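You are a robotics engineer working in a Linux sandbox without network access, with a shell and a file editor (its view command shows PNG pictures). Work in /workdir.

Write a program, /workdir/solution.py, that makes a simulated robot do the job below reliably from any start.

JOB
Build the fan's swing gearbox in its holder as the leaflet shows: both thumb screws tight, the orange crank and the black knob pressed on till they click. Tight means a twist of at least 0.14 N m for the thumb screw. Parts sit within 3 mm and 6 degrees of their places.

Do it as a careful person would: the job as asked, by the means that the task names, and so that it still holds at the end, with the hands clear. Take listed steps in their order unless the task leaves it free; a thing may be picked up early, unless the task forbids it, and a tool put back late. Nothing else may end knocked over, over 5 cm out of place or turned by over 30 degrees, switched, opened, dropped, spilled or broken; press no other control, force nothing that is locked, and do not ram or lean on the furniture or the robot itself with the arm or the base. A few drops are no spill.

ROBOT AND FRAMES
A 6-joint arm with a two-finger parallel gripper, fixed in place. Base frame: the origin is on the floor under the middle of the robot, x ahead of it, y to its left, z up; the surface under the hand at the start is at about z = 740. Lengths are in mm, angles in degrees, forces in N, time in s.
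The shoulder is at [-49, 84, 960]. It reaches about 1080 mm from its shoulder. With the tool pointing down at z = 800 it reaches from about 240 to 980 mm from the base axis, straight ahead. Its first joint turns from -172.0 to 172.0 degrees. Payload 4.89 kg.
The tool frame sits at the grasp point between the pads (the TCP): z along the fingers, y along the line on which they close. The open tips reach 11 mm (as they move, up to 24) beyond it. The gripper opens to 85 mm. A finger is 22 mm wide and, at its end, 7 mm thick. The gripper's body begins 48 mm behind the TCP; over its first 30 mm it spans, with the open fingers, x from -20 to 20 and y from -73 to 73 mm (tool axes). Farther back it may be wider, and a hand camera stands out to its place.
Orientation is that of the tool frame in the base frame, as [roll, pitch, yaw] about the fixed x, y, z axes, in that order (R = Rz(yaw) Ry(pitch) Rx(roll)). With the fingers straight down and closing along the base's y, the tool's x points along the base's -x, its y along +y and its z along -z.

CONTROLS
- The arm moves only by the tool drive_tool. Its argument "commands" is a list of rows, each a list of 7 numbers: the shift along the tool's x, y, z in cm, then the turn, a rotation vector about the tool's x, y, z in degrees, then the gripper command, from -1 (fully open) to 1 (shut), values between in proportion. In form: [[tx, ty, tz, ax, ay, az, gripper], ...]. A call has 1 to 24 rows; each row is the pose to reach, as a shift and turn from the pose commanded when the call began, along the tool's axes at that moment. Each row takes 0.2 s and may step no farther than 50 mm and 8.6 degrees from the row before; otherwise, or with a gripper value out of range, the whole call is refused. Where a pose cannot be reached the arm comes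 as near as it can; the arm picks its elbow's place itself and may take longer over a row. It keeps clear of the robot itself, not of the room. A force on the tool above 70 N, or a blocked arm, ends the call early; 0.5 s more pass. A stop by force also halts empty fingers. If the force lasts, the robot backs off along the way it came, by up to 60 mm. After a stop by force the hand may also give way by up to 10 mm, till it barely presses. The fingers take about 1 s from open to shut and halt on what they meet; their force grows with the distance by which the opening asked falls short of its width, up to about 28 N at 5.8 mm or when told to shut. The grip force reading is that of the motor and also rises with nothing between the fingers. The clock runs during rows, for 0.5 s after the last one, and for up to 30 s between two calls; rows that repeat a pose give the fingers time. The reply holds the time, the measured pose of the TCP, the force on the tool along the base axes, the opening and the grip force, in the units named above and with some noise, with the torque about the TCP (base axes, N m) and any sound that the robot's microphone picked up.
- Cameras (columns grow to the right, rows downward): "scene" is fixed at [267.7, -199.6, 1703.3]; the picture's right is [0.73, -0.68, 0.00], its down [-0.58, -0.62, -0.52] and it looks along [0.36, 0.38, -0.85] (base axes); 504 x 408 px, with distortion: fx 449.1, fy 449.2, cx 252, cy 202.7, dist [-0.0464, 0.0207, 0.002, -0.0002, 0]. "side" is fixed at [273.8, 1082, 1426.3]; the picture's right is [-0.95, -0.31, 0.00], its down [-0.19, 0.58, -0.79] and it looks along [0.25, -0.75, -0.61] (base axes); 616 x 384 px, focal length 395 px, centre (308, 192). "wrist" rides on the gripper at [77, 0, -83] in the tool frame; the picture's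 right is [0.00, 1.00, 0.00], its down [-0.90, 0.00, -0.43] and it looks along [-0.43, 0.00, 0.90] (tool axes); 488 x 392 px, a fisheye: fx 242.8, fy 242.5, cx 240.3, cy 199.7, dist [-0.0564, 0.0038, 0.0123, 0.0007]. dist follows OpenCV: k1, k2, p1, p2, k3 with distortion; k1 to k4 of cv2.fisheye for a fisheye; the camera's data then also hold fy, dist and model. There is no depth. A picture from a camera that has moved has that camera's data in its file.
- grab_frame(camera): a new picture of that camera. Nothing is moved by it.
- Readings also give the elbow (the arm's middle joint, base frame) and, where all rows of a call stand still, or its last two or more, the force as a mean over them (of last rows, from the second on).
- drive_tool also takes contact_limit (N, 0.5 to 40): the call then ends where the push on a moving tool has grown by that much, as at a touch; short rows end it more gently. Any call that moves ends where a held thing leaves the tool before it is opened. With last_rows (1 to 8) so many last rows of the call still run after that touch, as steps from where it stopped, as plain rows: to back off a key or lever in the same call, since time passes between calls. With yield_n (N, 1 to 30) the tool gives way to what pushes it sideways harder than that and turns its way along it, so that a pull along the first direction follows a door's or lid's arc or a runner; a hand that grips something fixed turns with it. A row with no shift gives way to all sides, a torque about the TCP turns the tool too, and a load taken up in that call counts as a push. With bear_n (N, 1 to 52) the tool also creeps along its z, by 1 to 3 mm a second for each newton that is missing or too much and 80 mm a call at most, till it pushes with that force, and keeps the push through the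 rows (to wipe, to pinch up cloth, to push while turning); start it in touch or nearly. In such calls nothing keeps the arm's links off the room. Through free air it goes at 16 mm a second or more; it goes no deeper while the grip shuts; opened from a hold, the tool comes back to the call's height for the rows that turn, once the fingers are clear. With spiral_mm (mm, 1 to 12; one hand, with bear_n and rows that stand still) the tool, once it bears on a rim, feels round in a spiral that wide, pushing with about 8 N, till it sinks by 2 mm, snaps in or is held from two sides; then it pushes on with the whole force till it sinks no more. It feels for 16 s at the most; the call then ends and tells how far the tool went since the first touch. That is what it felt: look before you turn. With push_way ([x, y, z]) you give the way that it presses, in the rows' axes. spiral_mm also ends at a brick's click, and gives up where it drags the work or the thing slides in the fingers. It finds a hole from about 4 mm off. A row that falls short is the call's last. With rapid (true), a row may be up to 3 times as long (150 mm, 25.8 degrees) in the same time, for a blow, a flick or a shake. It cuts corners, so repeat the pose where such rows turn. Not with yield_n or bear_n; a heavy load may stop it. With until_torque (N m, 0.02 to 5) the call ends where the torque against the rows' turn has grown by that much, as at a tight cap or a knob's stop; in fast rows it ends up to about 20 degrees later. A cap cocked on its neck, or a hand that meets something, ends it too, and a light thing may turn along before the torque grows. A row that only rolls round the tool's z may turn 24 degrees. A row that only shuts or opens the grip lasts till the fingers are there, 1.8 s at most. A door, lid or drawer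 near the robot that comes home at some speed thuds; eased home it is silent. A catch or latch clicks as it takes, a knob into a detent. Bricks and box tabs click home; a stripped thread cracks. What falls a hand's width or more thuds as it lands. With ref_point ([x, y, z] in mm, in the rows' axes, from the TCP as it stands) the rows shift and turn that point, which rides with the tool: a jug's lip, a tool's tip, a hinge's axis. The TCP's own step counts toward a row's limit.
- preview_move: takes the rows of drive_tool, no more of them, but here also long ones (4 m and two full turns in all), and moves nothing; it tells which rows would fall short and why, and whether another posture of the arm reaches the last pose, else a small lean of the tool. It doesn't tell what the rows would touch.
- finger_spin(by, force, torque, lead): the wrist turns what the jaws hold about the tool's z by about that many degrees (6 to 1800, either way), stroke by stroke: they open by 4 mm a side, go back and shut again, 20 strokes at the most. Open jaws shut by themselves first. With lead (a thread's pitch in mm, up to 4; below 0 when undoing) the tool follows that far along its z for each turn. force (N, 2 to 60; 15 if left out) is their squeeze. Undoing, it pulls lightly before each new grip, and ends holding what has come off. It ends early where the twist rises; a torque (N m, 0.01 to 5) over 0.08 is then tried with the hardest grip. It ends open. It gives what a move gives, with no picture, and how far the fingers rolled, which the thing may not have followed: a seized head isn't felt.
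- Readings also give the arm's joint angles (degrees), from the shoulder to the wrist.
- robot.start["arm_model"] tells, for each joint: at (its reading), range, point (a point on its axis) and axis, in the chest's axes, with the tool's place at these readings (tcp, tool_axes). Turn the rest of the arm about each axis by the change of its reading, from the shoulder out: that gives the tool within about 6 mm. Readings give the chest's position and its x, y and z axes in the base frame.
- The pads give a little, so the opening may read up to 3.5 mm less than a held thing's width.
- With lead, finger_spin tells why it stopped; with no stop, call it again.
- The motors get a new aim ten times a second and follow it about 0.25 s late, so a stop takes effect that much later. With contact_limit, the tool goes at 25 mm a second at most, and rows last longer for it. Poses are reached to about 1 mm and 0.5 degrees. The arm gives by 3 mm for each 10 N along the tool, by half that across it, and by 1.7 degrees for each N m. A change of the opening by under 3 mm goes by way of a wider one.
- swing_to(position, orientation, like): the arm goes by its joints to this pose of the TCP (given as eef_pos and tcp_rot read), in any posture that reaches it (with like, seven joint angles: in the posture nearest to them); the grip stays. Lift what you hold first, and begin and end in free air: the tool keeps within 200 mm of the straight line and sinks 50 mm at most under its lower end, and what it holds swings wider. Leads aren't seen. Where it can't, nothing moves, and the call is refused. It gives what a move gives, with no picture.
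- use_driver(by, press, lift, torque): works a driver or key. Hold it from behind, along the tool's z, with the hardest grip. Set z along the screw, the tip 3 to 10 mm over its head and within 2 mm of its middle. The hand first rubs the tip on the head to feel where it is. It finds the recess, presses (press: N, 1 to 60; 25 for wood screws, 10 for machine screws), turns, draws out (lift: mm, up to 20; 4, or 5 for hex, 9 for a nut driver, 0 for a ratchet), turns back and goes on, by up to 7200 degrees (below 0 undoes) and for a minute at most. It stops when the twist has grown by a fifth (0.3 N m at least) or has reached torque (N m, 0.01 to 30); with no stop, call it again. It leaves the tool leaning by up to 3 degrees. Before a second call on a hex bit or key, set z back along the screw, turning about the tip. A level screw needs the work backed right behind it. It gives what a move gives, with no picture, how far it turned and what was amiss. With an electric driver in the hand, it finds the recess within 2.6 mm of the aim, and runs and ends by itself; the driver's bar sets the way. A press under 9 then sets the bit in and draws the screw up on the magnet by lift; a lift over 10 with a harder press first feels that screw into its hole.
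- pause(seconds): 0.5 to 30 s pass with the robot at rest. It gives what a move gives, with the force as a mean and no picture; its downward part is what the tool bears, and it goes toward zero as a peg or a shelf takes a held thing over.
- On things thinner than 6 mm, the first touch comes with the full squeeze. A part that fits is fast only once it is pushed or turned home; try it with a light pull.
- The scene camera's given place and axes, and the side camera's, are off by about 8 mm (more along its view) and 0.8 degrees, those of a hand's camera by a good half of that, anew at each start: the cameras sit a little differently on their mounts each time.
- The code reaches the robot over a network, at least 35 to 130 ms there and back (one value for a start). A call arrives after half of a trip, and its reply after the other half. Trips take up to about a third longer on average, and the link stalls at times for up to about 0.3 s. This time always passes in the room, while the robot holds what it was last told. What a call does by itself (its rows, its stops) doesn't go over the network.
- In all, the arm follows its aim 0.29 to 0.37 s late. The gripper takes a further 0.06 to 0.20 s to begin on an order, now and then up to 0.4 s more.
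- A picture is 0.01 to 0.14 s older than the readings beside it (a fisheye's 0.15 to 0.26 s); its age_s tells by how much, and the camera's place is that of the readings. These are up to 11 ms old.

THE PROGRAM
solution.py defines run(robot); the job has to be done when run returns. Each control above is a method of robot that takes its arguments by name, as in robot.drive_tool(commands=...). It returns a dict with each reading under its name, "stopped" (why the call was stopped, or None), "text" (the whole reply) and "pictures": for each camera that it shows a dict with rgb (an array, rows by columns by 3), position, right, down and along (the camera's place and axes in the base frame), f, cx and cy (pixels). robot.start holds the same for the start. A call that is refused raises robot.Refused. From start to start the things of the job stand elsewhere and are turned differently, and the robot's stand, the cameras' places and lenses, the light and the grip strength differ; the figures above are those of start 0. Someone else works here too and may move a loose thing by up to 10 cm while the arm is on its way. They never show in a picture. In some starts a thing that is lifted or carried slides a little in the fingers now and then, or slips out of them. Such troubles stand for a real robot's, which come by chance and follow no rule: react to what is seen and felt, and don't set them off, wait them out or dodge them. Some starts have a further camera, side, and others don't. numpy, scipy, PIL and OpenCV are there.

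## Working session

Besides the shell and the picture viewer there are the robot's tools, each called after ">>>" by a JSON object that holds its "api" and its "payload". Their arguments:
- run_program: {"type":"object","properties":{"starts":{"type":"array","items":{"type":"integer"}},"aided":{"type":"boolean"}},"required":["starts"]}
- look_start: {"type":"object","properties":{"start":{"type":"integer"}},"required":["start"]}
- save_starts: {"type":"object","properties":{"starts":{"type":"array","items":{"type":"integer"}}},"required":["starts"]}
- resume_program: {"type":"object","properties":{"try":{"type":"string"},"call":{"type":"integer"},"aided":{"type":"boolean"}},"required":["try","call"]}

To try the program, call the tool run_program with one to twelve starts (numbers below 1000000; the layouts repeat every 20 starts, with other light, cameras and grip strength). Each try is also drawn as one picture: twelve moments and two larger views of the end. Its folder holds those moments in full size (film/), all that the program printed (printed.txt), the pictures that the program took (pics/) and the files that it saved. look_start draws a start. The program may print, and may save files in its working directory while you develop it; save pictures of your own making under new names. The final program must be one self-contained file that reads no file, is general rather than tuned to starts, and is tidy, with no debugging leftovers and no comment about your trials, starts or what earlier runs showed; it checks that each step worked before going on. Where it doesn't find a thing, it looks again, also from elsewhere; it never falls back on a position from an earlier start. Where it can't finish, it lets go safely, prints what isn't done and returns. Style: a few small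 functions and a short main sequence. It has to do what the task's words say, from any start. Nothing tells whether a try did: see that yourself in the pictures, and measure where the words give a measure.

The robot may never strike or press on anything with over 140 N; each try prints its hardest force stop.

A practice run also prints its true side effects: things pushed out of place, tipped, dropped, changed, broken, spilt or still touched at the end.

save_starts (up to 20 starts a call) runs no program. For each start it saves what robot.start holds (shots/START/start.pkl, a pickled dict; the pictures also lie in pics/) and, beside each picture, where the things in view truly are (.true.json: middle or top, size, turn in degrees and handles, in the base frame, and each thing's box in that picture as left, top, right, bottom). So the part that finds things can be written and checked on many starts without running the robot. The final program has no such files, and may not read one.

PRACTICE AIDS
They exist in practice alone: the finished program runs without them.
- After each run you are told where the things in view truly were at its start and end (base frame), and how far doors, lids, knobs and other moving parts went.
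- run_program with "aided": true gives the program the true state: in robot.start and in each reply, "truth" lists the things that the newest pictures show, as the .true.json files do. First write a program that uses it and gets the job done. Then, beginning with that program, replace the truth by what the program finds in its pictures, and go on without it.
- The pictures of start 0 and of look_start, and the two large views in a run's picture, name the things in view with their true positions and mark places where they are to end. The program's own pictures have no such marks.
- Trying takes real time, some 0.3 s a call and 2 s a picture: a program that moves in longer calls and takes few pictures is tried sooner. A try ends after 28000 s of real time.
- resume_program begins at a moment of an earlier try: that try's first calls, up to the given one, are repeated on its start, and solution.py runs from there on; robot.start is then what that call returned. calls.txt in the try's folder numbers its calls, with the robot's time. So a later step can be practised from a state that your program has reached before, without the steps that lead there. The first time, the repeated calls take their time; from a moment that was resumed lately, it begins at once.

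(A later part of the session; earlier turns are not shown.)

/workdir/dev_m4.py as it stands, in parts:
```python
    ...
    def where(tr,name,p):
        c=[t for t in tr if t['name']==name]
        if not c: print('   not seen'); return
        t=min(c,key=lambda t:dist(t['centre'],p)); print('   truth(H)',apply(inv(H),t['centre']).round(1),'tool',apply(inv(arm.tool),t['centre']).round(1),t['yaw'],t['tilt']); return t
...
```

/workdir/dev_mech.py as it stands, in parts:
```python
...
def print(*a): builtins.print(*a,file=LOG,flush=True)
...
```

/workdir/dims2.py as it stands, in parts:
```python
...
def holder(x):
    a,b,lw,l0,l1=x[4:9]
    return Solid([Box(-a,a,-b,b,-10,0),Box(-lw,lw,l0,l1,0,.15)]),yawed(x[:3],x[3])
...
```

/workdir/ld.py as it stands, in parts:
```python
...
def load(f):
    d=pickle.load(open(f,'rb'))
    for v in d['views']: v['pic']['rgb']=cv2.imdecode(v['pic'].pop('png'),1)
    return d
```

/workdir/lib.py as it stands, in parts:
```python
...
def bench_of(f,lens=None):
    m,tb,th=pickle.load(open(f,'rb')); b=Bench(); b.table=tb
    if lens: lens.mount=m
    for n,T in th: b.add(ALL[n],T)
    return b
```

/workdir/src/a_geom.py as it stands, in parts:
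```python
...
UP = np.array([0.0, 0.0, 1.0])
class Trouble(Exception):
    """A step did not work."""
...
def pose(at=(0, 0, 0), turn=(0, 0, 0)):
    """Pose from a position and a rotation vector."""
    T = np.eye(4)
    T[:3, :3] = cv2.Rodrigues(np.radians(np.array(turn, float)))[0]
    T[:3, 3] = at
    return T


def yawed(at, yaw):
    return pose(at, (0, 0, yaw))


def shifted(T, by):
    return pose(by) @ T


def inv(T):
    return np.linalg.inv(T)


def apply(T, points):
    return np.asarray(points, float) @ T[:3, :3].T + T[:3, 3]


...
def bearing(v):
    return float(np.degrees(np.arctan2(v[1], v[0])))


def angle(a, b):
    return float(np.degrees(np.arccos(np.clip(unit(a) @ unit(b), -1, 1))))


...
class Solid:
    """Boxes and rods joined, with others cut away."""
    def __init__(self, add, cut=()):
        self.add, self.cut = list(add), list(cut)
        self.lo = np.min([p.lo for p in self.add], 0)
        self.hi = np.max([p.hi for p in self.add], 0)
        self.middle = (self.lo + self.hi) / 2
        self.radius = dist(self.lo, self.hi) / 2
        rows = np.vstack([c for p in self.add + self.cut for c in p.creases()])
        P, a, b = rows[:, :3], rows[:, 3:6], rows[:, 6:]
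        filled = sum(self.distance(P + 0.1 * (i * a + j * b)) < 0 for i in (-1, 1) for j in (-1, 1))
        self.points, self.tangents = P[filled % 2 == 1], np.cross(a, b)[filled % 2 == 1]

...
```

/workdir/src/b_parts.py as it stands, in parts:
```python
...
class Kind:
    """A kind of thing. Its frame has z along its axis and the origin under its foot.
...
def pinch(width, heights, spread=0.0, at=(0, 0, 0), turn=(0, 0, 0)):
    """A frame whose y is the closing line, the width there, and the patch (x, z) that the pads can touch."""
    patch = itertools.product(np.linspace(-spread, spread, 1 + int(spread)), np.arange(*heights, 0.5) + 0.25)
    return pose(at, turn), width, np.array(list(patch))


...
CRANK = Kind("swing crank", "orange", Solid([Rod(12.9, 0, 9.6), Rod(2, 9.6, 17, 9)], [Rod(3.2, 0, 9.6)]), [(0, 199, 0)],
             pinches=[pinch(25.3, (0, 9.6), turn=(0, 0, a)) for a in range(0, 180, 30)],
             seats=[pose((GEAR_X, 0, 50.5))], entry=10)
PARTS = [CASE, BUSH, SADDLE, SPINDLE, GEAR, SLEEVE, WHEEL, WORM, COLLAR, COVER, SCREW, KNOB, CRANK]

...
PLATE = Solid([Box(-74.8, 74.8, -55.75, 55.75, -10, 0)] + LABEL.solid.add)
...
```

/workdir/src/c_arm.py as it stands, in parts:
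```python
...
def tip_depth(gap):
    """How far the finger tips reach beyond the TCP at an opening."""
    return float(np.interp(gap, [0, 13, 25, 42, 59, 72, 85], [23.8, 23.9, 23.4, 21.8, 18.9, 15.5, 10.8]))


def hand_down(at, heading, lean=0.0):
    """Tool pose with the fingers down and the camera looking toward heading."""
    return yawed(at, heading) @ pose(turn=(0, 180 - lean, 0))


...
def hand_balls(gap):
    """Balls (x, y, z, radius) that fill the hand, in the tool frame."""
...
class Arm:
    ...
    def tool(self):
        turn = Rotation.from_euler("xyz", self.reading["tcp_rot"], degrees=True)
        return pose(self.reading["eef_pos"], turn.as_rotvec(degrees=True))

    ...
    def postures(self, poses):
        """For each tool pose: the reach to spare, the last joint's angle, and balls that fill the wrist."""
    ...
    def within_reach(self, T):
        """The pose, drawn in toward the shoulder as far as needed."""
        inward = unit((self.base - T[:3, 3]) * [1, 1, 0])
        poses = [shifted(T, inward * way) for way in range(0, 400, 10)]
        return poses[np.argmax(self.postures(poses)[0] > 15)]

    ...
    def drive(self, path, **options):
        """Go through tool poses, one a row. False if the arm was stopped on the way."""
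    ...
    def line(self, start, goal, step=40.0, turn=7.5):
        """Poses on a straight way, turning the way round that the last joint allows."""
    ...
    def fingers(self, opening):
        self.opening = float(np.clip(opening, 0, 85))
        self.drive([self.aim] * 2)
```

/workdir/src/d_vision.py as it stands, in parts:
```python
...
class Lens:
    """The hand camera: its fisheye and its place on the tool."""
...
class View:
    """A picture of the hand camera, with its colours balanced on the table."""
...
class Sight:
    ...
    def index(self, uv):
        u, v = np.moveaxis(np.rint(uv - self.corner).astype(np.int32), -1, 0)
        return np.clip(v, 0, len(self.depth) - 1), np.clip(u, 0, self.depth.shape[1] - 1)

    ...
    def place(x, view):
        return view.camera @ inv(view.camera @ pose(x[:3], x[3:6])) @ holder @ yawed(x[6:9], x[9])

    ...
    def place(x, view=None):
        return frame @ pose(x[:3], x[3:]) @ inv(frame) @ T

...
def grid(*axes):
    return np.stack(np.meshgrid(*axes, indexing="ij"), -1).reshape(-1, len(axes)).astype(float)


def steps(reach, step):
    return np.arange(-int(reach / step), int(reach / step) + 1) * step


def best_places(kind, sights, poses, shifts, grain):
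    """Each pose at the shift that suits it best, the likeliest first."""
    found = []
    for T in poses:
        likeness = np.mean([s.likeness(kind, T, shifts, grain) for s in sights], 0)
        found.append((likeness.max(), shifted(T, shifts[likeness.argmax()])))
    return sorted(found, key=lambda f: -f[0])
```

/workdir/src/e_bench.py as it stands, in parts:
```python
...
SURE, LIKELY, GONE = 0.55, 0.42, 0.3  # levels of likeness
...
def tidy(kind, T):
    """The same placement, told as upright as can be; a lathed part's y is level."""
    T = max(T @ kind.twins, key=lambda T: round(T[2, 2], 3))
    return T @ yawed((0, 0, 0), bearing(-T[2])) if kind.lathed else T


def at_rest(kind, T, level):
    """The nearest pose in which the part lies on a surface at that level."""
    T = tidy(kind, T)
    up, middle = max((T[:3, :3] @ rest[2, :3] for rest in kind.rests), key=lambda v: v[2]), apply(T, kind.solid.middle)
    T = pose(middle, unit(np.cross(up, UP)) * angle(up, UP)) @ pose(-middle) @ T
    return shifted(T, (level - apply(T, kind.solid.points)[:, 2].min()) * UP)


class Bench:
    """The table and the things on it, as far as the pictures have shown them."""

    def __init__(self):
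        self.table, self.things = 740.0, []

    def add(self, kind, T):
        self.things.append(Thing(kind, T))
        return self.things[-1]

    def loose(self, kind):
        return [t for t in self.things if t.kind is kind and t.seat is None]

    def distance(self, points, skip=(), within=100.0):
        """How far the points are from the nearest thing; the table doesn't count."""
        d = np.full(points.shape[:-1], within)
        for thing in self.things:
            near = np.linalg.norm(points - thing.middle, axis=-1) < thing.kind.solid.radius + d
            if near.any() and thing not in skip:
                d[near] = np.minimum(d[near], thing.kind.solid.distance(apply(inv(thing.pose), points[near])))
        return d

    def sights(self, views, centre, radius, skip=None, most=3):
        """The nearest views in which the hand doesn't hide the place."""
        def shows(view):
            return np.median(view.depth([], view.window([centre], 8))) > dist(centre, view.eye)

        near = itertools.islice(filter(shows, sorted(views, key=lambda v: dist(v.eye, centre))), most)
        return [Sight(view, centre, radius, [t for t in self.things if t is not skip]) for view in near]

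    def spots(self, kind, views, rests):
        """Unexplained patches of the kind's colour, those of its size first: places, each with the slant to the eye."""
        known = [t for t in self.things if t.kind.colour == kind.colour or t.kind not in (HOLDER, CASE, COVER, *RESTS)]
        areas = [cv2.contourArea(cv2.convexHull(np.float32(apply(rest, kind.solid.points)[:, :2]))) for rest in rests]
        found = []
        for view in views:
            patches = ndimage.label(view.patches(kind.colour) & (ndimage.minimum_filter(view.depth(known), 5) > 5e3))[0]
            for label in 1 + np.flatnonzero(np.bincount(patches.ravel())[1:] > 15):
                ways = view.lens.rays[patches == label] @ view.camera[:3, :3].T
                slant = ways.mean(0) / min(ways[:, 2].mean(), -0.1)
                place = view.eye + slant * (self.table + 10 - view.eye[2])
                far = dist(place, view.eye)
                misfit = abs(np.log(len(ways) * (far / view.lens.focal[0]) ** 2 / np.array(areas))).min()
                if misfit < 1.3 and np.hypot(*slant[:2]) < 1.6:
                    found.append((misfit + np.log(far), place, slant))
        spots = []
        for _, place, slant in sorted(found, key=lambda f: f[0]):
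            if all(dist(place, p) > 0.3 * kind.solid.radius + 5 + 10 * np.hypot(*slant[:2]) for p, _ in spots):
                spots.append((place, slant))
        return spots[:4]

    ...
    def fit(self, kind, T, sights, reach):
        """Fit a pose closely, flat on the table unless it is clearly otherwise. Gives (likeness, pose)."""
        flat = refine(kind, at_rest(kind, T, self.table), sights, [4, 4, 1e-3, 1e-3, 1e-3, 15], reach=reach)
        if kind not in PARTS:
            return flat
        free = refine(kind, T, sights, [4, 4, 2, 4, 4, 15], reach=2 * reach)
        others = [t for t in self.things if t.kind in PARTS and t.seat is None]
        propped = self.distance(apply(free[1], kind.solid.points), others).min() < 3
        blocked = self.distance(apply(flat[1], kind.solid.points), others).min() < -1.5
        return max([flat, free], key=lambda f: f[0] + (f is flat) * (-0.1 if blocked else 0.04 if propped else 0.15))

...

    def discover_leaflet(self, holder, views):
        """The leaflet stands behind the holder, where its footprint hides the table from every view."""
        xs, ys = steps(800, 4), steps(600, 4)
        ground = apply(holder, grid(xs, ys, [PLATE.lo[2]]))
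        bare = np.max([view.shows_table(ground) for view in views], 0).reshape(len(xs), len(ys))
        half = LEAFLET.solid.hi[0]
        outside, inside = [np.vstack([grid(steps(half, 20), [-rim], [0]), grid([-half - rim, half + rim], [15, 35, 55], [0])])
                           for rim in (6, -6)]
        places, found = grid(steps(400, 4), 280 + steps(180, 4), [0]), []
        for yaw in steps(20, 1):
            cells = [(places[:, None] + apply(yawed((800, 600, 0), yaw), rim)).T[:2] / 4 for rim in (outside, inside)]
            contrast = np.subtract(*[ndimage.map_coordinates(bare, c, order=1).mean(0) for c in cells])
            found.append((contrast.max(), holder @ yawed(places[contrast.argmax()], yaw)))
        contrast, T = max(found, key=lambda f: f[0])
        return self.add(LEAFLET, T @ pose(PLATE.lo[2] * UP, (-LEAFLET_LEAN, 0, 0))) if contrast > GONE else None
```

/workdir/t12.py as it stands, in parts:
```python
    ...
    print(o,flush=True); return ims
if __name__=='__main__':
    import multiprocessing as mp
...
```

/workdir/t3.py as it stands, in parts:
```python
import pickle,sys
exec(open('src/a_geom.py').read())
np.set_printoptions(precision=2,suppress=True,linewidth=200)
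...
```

View /workdir/v/a.png

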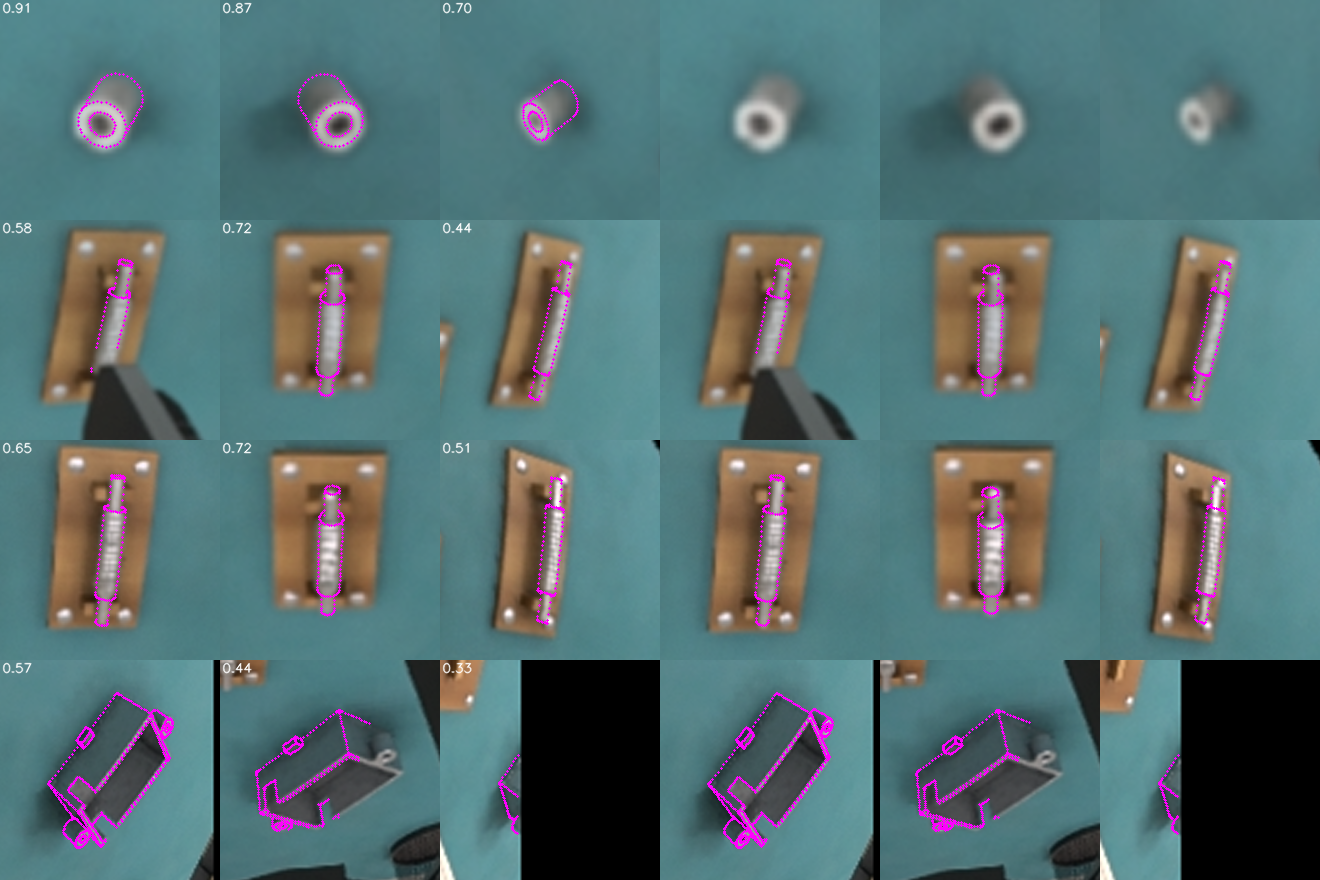

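```bash
cd /workdir && python3 - <<'E'
s=open('src/e_bench.py').read()
s=s.replace("return spots[:4]","return spots")
i=s.index('    def distance('); j=s.index('    def sights(')
s=s[:i]+'''    def room(self, centres, radii, skip=(), enough=25.0):
        """How far each ball is from the nearest thing, up to enough; the table doesn't count."""
        P, radii = centres.reshape(-1, 3), np.broadcast_to(radii, centres.shape[:-1]).ravel()
        room, (x, y, z) = np.full(len(P), enough), P.T.copy()
        for thing in self.things:
            outline = apply(thing.pose, thing.kind.solid.corners)
            near = np.flatnonzero(z - radii < outline[:, 2].max() + enough)
            aside = np.hypot(x[near] - outline[:, 0].mean(), y[near] - outline[:, 1].mean()) - radii[near]
            near = near[aside < thing.kind.solid.radius + enough]
            if len(near) and thing not in skip:
                room[near] = np.minimum(room[near], thing.kind.solid.distance(apply(inv(thing.pose), P[near])) - radii[near])
        return room.reshape(centres.shape[:-1])

'''+s[j:]
s=s.replace("self.distance(apply(free[1], kind.solid.points), others)","self.room(apply(free[1], kind.solid.points), 0, others)").replace("self.distance(apply(flat[1], kind.solid.points), others)","self.room(apply(flat[1], kind.solid.points), 0, others)")
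s=s.replace('''    def discover_leaflet(''','''    def follow(self, thing, views, reach):
        """Measure a loose thing anew; False if it is no longer within reach of its place."""
        kind, middle = thing.kind, thing.middle
        sights = self.sights(views, middle, kind.solid.radius + reach + 8, thing)
        if not sights:
            return False
        turns = [0] if kind.lathed else [0, -8, 8, 180, 172, 188][:6 // len(kind.twins)]
        poses = [pose(middle, turn * thing.pose[:3, 2]) @ pose(-middle) @ thing.pose for turn in turns]
        rough = best_places(kind, sights, poses, grid(steps(reach, 1), steps(reach, 1), steps(2 * len(sights) - 2, 2)), 1.5)
        likeness, T = max((self.fit(kind, T, sights, 1.5) for _, T in rough[:3]), key=lambda f: f[0])
        if likeness > LIKELY:
            thing.pose = turned_by_mark(PIN, T, sights, range(0, 360, 2), 0) if kind is CRANK else T
        return likeness > LIKELY

    def discover_leaflet(''')
s=s.replace('''class Bench:''','''def turned_by_mark(mark, T, sights, yaws, reach):
    """T, turned by that yaw at which its mark shows best."""
    shifts = grid(steps(reach, 2), steps(reach, 2), [0])
    return max((T @ yawed((0, 0, 0), yaw) for yaw in yaws), key=lambda T: best_places(mark, sights, [T], shifts, 1 + reach / 6)[0][0])


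class Bench:''')
s=s.replace('''    def room(self''','''    def seated(self, kind):
        return [t for t in self.things if t.kind is kind and t.seat is not None]

    def room(self''')
open('src/e_bench.py','w').write(s)
s=open('src/a_geom.py').read()
s=s.replace("""        self.radius = dist""","""        self.corners = np.array(list(itertools.product(*zip(self.lo, self.hi))))
        self.radius = dist""")
open('src/a_geom.py','w').write(s)
s=open('src/b_parts.py').read()
s=s.replace('''PARTS = [''','''PIN = Kind("crank pin", "grey", Solid(CRANK.solid.add[1:]))
PARTS = [''').replace("range(0, 180, 30)","range(0, 180, 45)")
s=s.replace('''    patch = itertools.product(np.linspace(-spread, spread, 1 + int(spread)), np.arange(*heights, 0.5) + 0.25)''','''    patch = itertools.product(np.linspace(-spread, spread, 1 + int(spread)), [0], np.arange(*heights, 0.5) + 0.25)''').replace("and the patch (x, z) that","and the patch that")
open('src/b_parts.py','w').write(s)
E
cat > src/f_hand.py <<'E'


# ---------------------------------------------------------------- the hand among the things

class Hand(Arm):
    """The arm with its camera, what it knows of the bench, and the part that it holds."""

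    def __init__(self, robot):
        super().__init__(robot)
        self.bench, self.lens = Bench(), Lens(robot.start["pictures"]["wrist"], self.tool)
        self.held = self.grip = self.width = self.holder = None

    def call(self, name, **arguments):
        stopped = super().call(name, **arguments)
        if self.held:
            self.held.pose = self.tool @ self.grip
            if self.gap < self.width - 4.5 or "left the tool" in (stopped or ""):
                self.held = None
                raise Trouble("it slipped out of the fingers")
        return stopped

    def look(self):
        return View(self.lens, self.robot.grab_frame(camera="wrist")["pictures"]["wrist"], self.tool[:3, 3], self.gap)

    def room(self, poses, balls, skip, enough):
        """At each tool pose: the room toward the things, the room over the table, and the reach to spare."""
        spare, _, wrist = self.postures(poses)
        centres = np.hstack([balls[:, :3] @ poses[:, :3, :3].transpose(0, 2, 1) + poses[:, None, :3, 3], wrist[..., :3]])
        radii = np.r_[balls[:, 3], wrist[0, :, 3]]
        return self.bench.room(centres, radii, [skip], enough).min(1), (centres[..., 2] - radii).min(1) - self.bench.table, spare

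    def raised(self, poses):
        """The poses, each lifted till the hand and what it holds are well clear of everything."""
        poses, balls = np.array(poses), np.vstack([hand_balls(round(self.gap)), hand_balls(round(max(self.opening, self.gap)))])
        if self.held:
            balls = np.vstack([balls, np.pad(apply(self.grip, self.held.kind.solid.points[::5]), [(0, 0), (0, 1)])])
        low = np.arange(len(poses))
        while len(low):
            room, height, _ = self.room(poses[low], balls, self.held, 17.0)
            lack = np.maximum(16 - room, 34 - height)
            low = low[lack > 0]
            poses[low, 2, 3] += lack[lack > 0] + 2
        return poses

    def route(self, stops, step):
        """Rows that lead up, over everything on the way through the stops, and down to the last; None if out of reach."""
        fine = [T for a, b in zip([self.aim] + stops, stops) for T in self.line(a, b, step / 3, 2.5)]
        path = self.raised([self.aim] + fine)
        z, row = ndimage.maximum_filter1d(path[:, 2, 3], 5), np.arange(len(path))
        z = np.minimum(np.maximum.accumulate(z), np.maximum.accumulate(z[::-1])[::-1])
        path[:, 2, 3] = (z - 7 * abs(row - row[:, None])).max(1)
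        if self.postures(path)[0].min() > -6:
            rows = self.line(self.aim, path[0], step / 2) + [path[1], *path[3:-2:3], *path[max(len(path) - 3, 1):]]
            return rows + self.line(path[-1], stops[-1], 18) + [stops[-1]] * 2

    def travel(self, goal):
        step, outward = 27 if self.held else 42, bearing(goal[:3, 3] - self.base)
        detour = hand_down(apply(yawed(self.base * [1, 1, 0], outward), (550, 0, self.bench.table + 60)), outward)
        rows = self.route([goal], step) or self.route([detour, goal], step)
        if not rows or not self.drive(rows):
            raise Trouble("the way is not free")

    def look_from(self, T):
        self.travel(self.raised([self.within_reach(self.raised([T])[0])])[0])
        return self.look()

    def look_at(self, place, heading=None, aside=0.0):
        """A look from straight above, or from so far to the camera's side."""
        T = hand_down(place, bearing(self.holder[:3, 1]) if heading is None else heading)
        return self.look_from(T @ pose((-self.lens.mount[0, 3], aside, -45)))

    def let_go(self):
        self.held = None
        self.fingers(self.gap + 6)


# ---------------------------------------------------------------- choosing a grasp

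@functools.lru_cache(None)
def holds(kind):
    """Ways to hold a part: (cost, the tool's pose in the part's frame, width). A firm, centred hold costs little."""
    found = []
    for (frame, width, patch), flip, pitch in itertools.product(kind.pinches, (0, 180)[:2 - kind.lathed], range(0, 360, 15)):
        axes = pose(turn=(0, 0, flip)) @ pose(turn=(0, pitch, 0))
        P, weight = apply(inv(axes), patch), apply(inv(frame @ axes), kind.solid.middle)
        for x in P[:, 0].mean() + steps(np.ptp(P[:, 0]) / 2 + 8, 4):
            strip = P[abs(P[:, 0] - x) < 10.5]
            for depth in (2.5, 3.5, 4.5, 5.5, 7, 9, 12, 16, 22):
                tip = strip[:, 2].min() - 0.25 + depth
                touched, G = strip[strip[:, 2] < tip], frame @ axes @ pose((x, 0, tip - tip_depth(width)))
                spread, centre = np.linalg.norm(touched.std(0)), touched[:, 0].mean()
                if spread > 0.7 and tip < strip[:, 2].max() + 5:
                    found.append((3 / spread + 4 / depth + 0.12 * abs(centre - x) + 0.04 * abs(centre - weight[0]), G, width))
    return found


def alike(kind, T):
    """All the poses that place a part just as T does."""
    return [T @ twin @ yawed((0, 0, 0), spin) for twin in kind.twins for spin in range(0, 360 if kind.lathed else 1, 15)]


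def free_spot(hand, thing):
    """A place on the table with room round it, in easy reach and not far from the thing."""
    spots = apply(hand.holder, grid(steps(400, 20), np.arange(-280, 40, 20), [PLATE.lo[2]]))
    room = np.minimum(hand.bench.room(spots, 0, [thing], 120.0), thing.kind.solid.radius + 50)
    awkward = np.maximum(abs(np.linalg.norm((spots - hand.base)[:, :2], axis=1) - 600) - 100, 0)
    return spots[np.argmax(room - 0.3 * awkward - 0.05 * np.linalg.norm(spots - thing.middle, axis=1))]


def destinations(hand, thing, target):
    """Where a part may be let go: poses, costs, heights over the resting place, and whether that is the target.

    Failing the target, it is set down on the table, turned as nearly as can be the way that it has to go in.
    """
    kind, spot, found = thing.kind, free_spot(hand, thing), []
    places = [] if target is None else [(T, 0, True) for T in alike(kind, target)]
    for rest in kind.rests:
        T = at_rest(kind, rest @ pose(-kind.solid.middle), 0)
        cost = 10 + min(angle((rest @ twin)[2, :3], kind.seats[0][2, :3]) for twin in kind.twins) / 6
        places += [(yawed(spot, yaw) @ S, cost, False) for S in alike(kind, T)[::12 if kind.lathed else 1] for yaw in range(0, 360, 30)]
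    for (T, cost, final), drop in itertools.product(places, (0, 1, 2.5, 5, 8, 11, 14, 18, 24, 32)):
        if drop <= (kind.entry - 2.5 if final else 14):
            found.append((shifted(T, drop * UP), cost + (drop > 0) * 2 + drop * (0.15 if final else 0.5), drop, final))
    return [np.array(column) for column in zip(*found)]


def lean_cost(z_parts):
    """The cost of a tool that leans, from the upward parts of its z axes."""
    lean = np.degrees(np.arccos(np.clip(-z_parts, -1, 1)))
    return np.where(lean < 72, lean / 20 + (lean / 35) ** 2, np.inf)


def cheapest(hand, thing, tools, costs, gaps, bound):
    """The tool pose that costs least, once the room for the hand on its way down is counted: (cost, index)."""
    spare, spin, _ = hand.postures(tools)
    costs = np.where(spare > 0, costs + lean_cost(tools[:, 2, 2]) + (spin / 200) ** 2, np.inf)
    balls, order, best = np.vstack([hand_balls(gaps[0])[::2], hand_balls(gaps[1])]), np.argsort(costs), (bound, None)
    for some in np.array_split(order, 1 + len(order) // 40):
        total = costs[some]
        for lift in (0, 6, 14, 30, 60):
            some, total = some[total < best[0]], total[total < best[0]]
            if len(some):
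                room, height, spare = hand.room(pose(lift * UP) @ tools[some], balls, thing, 12.0)
                tight = np.where((room > 0.5) & (height > 0.7) & (spare > 0), 3 / np.maximum(room, 0.5) - 0.25, np.inf)
                total = np.maximum(total, costs[some] + tight)
        if len(some) and total.min() < best[0]:
            best = total.min(), some[total.argmin()]
    return best


def choose_grasp(hand, thing, target):
    """The tool pose and width with which to take a part, so that it can be put down as wanted."""
    kind, best, choice = thing.kind, 60.0, None
    lies, (ends, end_costs, _, _) = np.array(alike(kind, tidy(kind, thing.pose))), destinations(hand, thing, target)
    ranked = [(cost + lean_cost(lies[:, 2] @ G[:, 2]).min() + (lean_cost(ends[:, 2] @ G[:, 2]) + end_costs).min(), cost, G, width)
              for cost, G, width in holds(kind) if (lies[:, 2] @ G[:, 2]).min() < -0.3]
    for least, cost, G, width in sorted(ranked, key=lambda r: r[0]):
        if least + 0.3 > best:
            break
        balls = hand_balls(width + 6)
        if (kind.solid.distance(apply(G, balls[:, :3])) - balls[:, 3]).min() < 0.9:
            continue
        taking, lie = cheapest(hand, thing, lies @ G, cost, (width, width + 10), best)
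        if lie is not None:
            total, end = cheapest(hand, thing, ends @ G, taking + end_costs, (width, width + 6), best)
            if end is not None:
                best, choice = total, (lies[lie] @ G, width)
    if choice is None:
        raise Trouble("the fingers can't get at it")
    return choice
E
cat > t16.py <<'E'
from lib import *
import sys
class Rb: pass
def hand_of(s,run='014'):
    r=Rb(); r.start=pickle.load(open(f'shots/{s%20}/start.pkl','rb')); h=Hand(r); h.bench=bench_of(f'runs/{run}_start{s}/bench.pkl'); h.holder=h.bench.things[0].pose; return h
def report(h,th,target):
    t=time.time(); k=th.kind
    try: G,w=choose_grasp(h,th,target)
    except Trouble as e: return f'{k.name} FAIL t{time.time()-t:.1f}'
    hold=inv(th.pose)@G; ends,c,dr,fin=destinations(h,th,target); cost,i=cheapest(h,th,ends@hold,c,(w,w+6),99)
    if i is None: return f'{k.name} NO END'
    P=inv(h.holder)@ends[i]@hold
    room=h.room(np.array([ends[i]@hold]),hand_balls(w+6),th,12.)[0][0]
    return f"{k.name:15s} w{w} tip{apply(hold,(0,0,tip_depth(w))).round(1)} lean {angle(G[:3,2],-UP):.0f}/{angle(P[:3,2],-UP):.0f} head {bearing(-P[:3,0]):.0f} final {fin[i]} tilt {angle(tidy(k,ends[i])[:3,2],UP):.0f} drop {dr[i]} room {room:.1f} cost {cost:.1f} t{time.time()-t:.1f}"
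def go(s):
    h=hand_of(s); o=[str(s)]
    for k in PARTS:
        for seat in k.seats:
            if not h.bench.loose(k): continue
            th=h.bench.loose(k)[0]; o.append(report(h,th,h.holder@seat)); th.pose=h.holder@seat; th.seat=seat
    return '\n'.join(o)
if __name__=='__main__':
    import multiprocessing as mp
    print('\n'.join(mp.Pool(2).map(go,[int(a) for a in sys.argv[1:]],1)))
E
export OMP_NUM_THREADS=1 OPENBLAS_NUM_THREADS=1; time timeout 550 python3 t16.py 9 4
```

```text
9
gear case       w18 tip[49.1  0.  22. ] lean 0/0 head 90 final True tilt 0 drop 0.0 room 12.0 cost 0.0 t0.6
brass bush      w11.7 tip[-3.8 -1.3  7.5] lean 0/0 head 109 final True tilt 0 drop 0.0 room 2.7 cost 1.0 t1.0
brass bush      w11.7 tip[ 0.  -0.   7.5] lean 0/0 head 139 final True tilt 0 drop 0.0 room 2.7 cost 1.0 t1.0
worm saddle     w7.8 tip[-4.  0.  4.] lean 0/0 head 180 final True tilt 0 drop 0.0 room 1.9 cost 1.5 t1.0
worm saddle     w7.8 tip[-3.  -0.  18.3] lean 45/45 head 180 final True tilt 0 drop 0.0 room 3.4 cost 5.1 t0.8
clutch spindle  w6 tip[-0.  0. 38.] lean 1/0 head 102 final True tilt 0 drop 0.0 room 11.8 cost 0.0 t0.1
large gear      w6 tip[-0.  0. 31.] lean 0/0 head 151 final True tilt 0 drop 0.0 room 8.4 cost 0.2 t0.1
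gear sleeve     w11.8 tip[0. 0. 3.] lean 0/0 head 143 final True tilt 0 drop 0.0 room 2.9 cost 0.8 t0.2
worm wheel      w29 tip[0.  0.  1.5] lean 0/0 head 144 final True tilt 0 drop 18.0 room 4.7 cost 5.1 t1.8
worm shaft      w74 tip[ 2.4  1.4 37. ] lean 30/0 head 180 final True tilt 90 drop 0.0 room 9.5 cost 0.3 t1.7
clutch collar   w17.6 tip[0.  0.  2.5] lean 0/0 head 36 final True tilt 0 drop 0.0 room 1.9 cost 1.4 t0.4
gearbox cover   w44 tip[3.2 0.  5. ] lean 0/0 head 90 final True tilt 0 drop 0.0 room 8.5 cost 0.3 t0.9
thumb screw     w21.5 tip[ 0.  0. 19.] lean 0/0 head 158 final True tilt 0 drop 0.0 room 11.4 cost 0.1 t0.1
thumb screw     w21.5 tip[ 0.  0. 19.] lean 0/0 head 103 final True tilt 0 drop 0.0 room 11.3 cost 0.0 t0.1
pull knob       w18.5 tip[0.  0.  8.6] lean 0/0 head 112 final True tilt 0 drop 0.0 room 8.3 cost 0.2 t0.1
swing crank     w25.3 tip[-0. -0.  1.] lean 0/0 head 180 final True tilt 0 drop 0.0 room 7.4 cost 0.6 t0.5
4
gear case       w56 tip[ 0. -0. 16.] lean 0/0 head 180 final True tilt 0 drop 0.0 room 11.3 cost 0.2 t0.5
brass bush      w11.7 tip[0.  0.  7.5] lean 0/0 head 103 final True tilt 0 drop 0.0 room 2.7 cost 1.0 t0.7
brass bush      w11.7 tip[0.  0.  7.5] lean 0/0 head 134 final True tilt 0 drop 0.0 room 2.6 cost 1.0 t0.7
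worm saddle     w7.8 tip[-4. -0.  4.] lean 0/0 head 180 final True tilt 0 drop 0.0 room 1.9 cost 1.5 t1.0
worm saddle     w7.8 tip[-4. -0.  4.] lean 0/0 head 180 final True tilt 0 drop 0.0 room 1.9 cost 1.5 t0.8
clutch spindle  w6 tip[-0. -0. 38.] lean 0/0 head 96 final True tilt 0 drop 0.0 room 12.0 cost 0.0 t0.1
large gear      w6 tip[-0.  0. 31.] lean 0/0 head 151 final True tilt 0 drop 0.0 room 8.3 cost 0.2 t0.1
gear sleeve     w11.8 tip[-0. -0.  3.] lean 0/0 head 142 final True tilt 0 drop 0.0 room 2.9 cost 0.8 t0.2
worm wheel      w29 tip[5.8 5.9 3.5] lean 15/15 head 135 final True tilt 0 drop 14.0 room 3.9 cost 5.6 t1.2
worm shaft      w74 tip[ 4.4 -1.2 37. ] lean 45/0 head 180 final True tilt 90 drop 0.0 room 9.5 cost 0.4 t4.0
clutch collar   w17.6 tip[5.8 4.1 7.1] lean 30/30 head 35 final True tilt 0 drop 0.0 room 2.2 cost 3.6 t0.4
gearbox cover   w44 tip[3.2 0.  5. ] lean 11/0 head 90 final True tilt 0 drop 0.0 room 8.5 cost 0.3 t1.0
thumb screw     w21.5 tip[-0.  0. 19.] lean 0/0 head 160 final True tilt 0 drop 0.0 room 11.4 cost 0.1 t0.1
thumb screw     w21.5 tip[-0. -0. 19.] lean 4/0 head 95 final True tilt 0 drop 0.0 room 11.4 cost 0.0 t0.1
pull knob       w18.5 tip[ 0.  -0.   8.6] lean 0/0 head 97 final True tilt 0 drop 0.0 room 9.3 cost 0.2 t0.1
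swing crank     w25.3 tip[0. 0. 1.] lean 0/0 head 0 final True tilt 0 drop 0.0 room 7.4 cost 0.7 t0.4
real	0m11.852s
user	0m22.007s
sys	0m0.128s
```

```bash
cd /workdir && grep -rhoi "stopped[^|]\{0,260\}" runs/00[3-9]*/printed.txt runs/01[0-3]*/printed.txt | sed 's/[0-9.-]\+/N/g' | sort | uniq -c | sort -rn | head -8; grep -rh "commanded" runs/*/printed.txt runs/*/calls.txt | cut -c1-400 | head -5; head -c 900 runs/010_start20/calls.txt; echo; grep -h "contact\|touch" runs/010_start20/printed.txt | cut -c1-200 | head -20
```

```text
      9 stopped in row N: the force on the tool changed by {}
      7 stopped in row N: the force on the tool changed by as much as was asked; the commanded pose now lies on the row's line, as far along as the tool got {'stopped in row N': "the force on the tool changed by as much as was asked; the commanded pose now lies on the row's 
      7 stopped in row N: it sank and bears again, or is h {'the tool went since the first touch': [N, N, N]}
      6 stopped stopped in row N: the force on the tool changed by as much as was asked; the commanded pose now lies on the row's line, as far along as the tool got
      6 stopped in row N: the force on the tool changed b {}
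      6 stopped in row N: it sank and bears again, or is held from two sides; the commanded pose is now the measured one
      2 stopped in row N: the force on the tool changed b {'heard': 'snap'}
      2 stopped = selfNcall("drive_tool", commands=rows, **options)["stopped"]
stopped stopped in row 20: the force on the tool changed by as much as was asked; the commanded pose now lies on the row's line, as far along as the tool got
stopped stopped in row 13: the force on the tool changed by as much as was asked; the commanded pose now lies on the row's line, as far along as the tool got
stopped stopped in row 11: the force on the tool changed by as much as was asked; the commanded pose now lies on the row's line, as far along as the tool got
stopped stopped in row 10: the force on the tool changed by as much as was asked; the commanded pose now lies on the row's line, as far along as the tool got
stopped stopped in row 9: the force on the tool changed by as much as was asked; the commanded pose now lies on the row's line, as far along as the tool got
1 1.1 s drive_tool
2 3.4 s drive_tool
3 5.0 s drive_tool
4 5.0 s grab_frame
5 6.0 s drive_tool
6 7.8 s drive_tool
7 10.2 s drive_tool
8 10.3 s grab_frame
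9 12.2 s drive_tool
10 12.3 s grab_frame
11 13.4 s drive_tool
12 18.1 s drive_tool
13 19.9 s drive_tool
14 19.9 s grab_frame
15 21.5 s drive_tool
16 21.6 s grab_frame
17 26.5 s drive_tool
18 27.6 s drive_tool
19 28.7 s drive_tool
20 28.8 s grab_frame
21 30.1 s drive_tool
22 32.0 s drive_tool
23 32.1 s grab_frame
24 33.7 s drive_tool
25 35.2 s drive_tool
26 36.8 s drive_tool
27 36.8 s grab_frame
28 37.8 s drive_tool
29 39.1 s drive_tool
30 40.6 s drive_tool
31 40.7 s grab_frame
32 42.6 s drive_tool
33 42.7 s grab_frame
34 44.0 s drive_tool
35 45.5 s drive_tool
36 47.3 s drive_tool
37 47.3 s grab_frame
38 49.5 s drive_tool
39 49.5 s grab_frame
40 56.0 s drive_tool
41 57.1 s drive_tool
42 57.2 s grab_frame
43 58.5 s drive_tool
44 60.6 s dr
```

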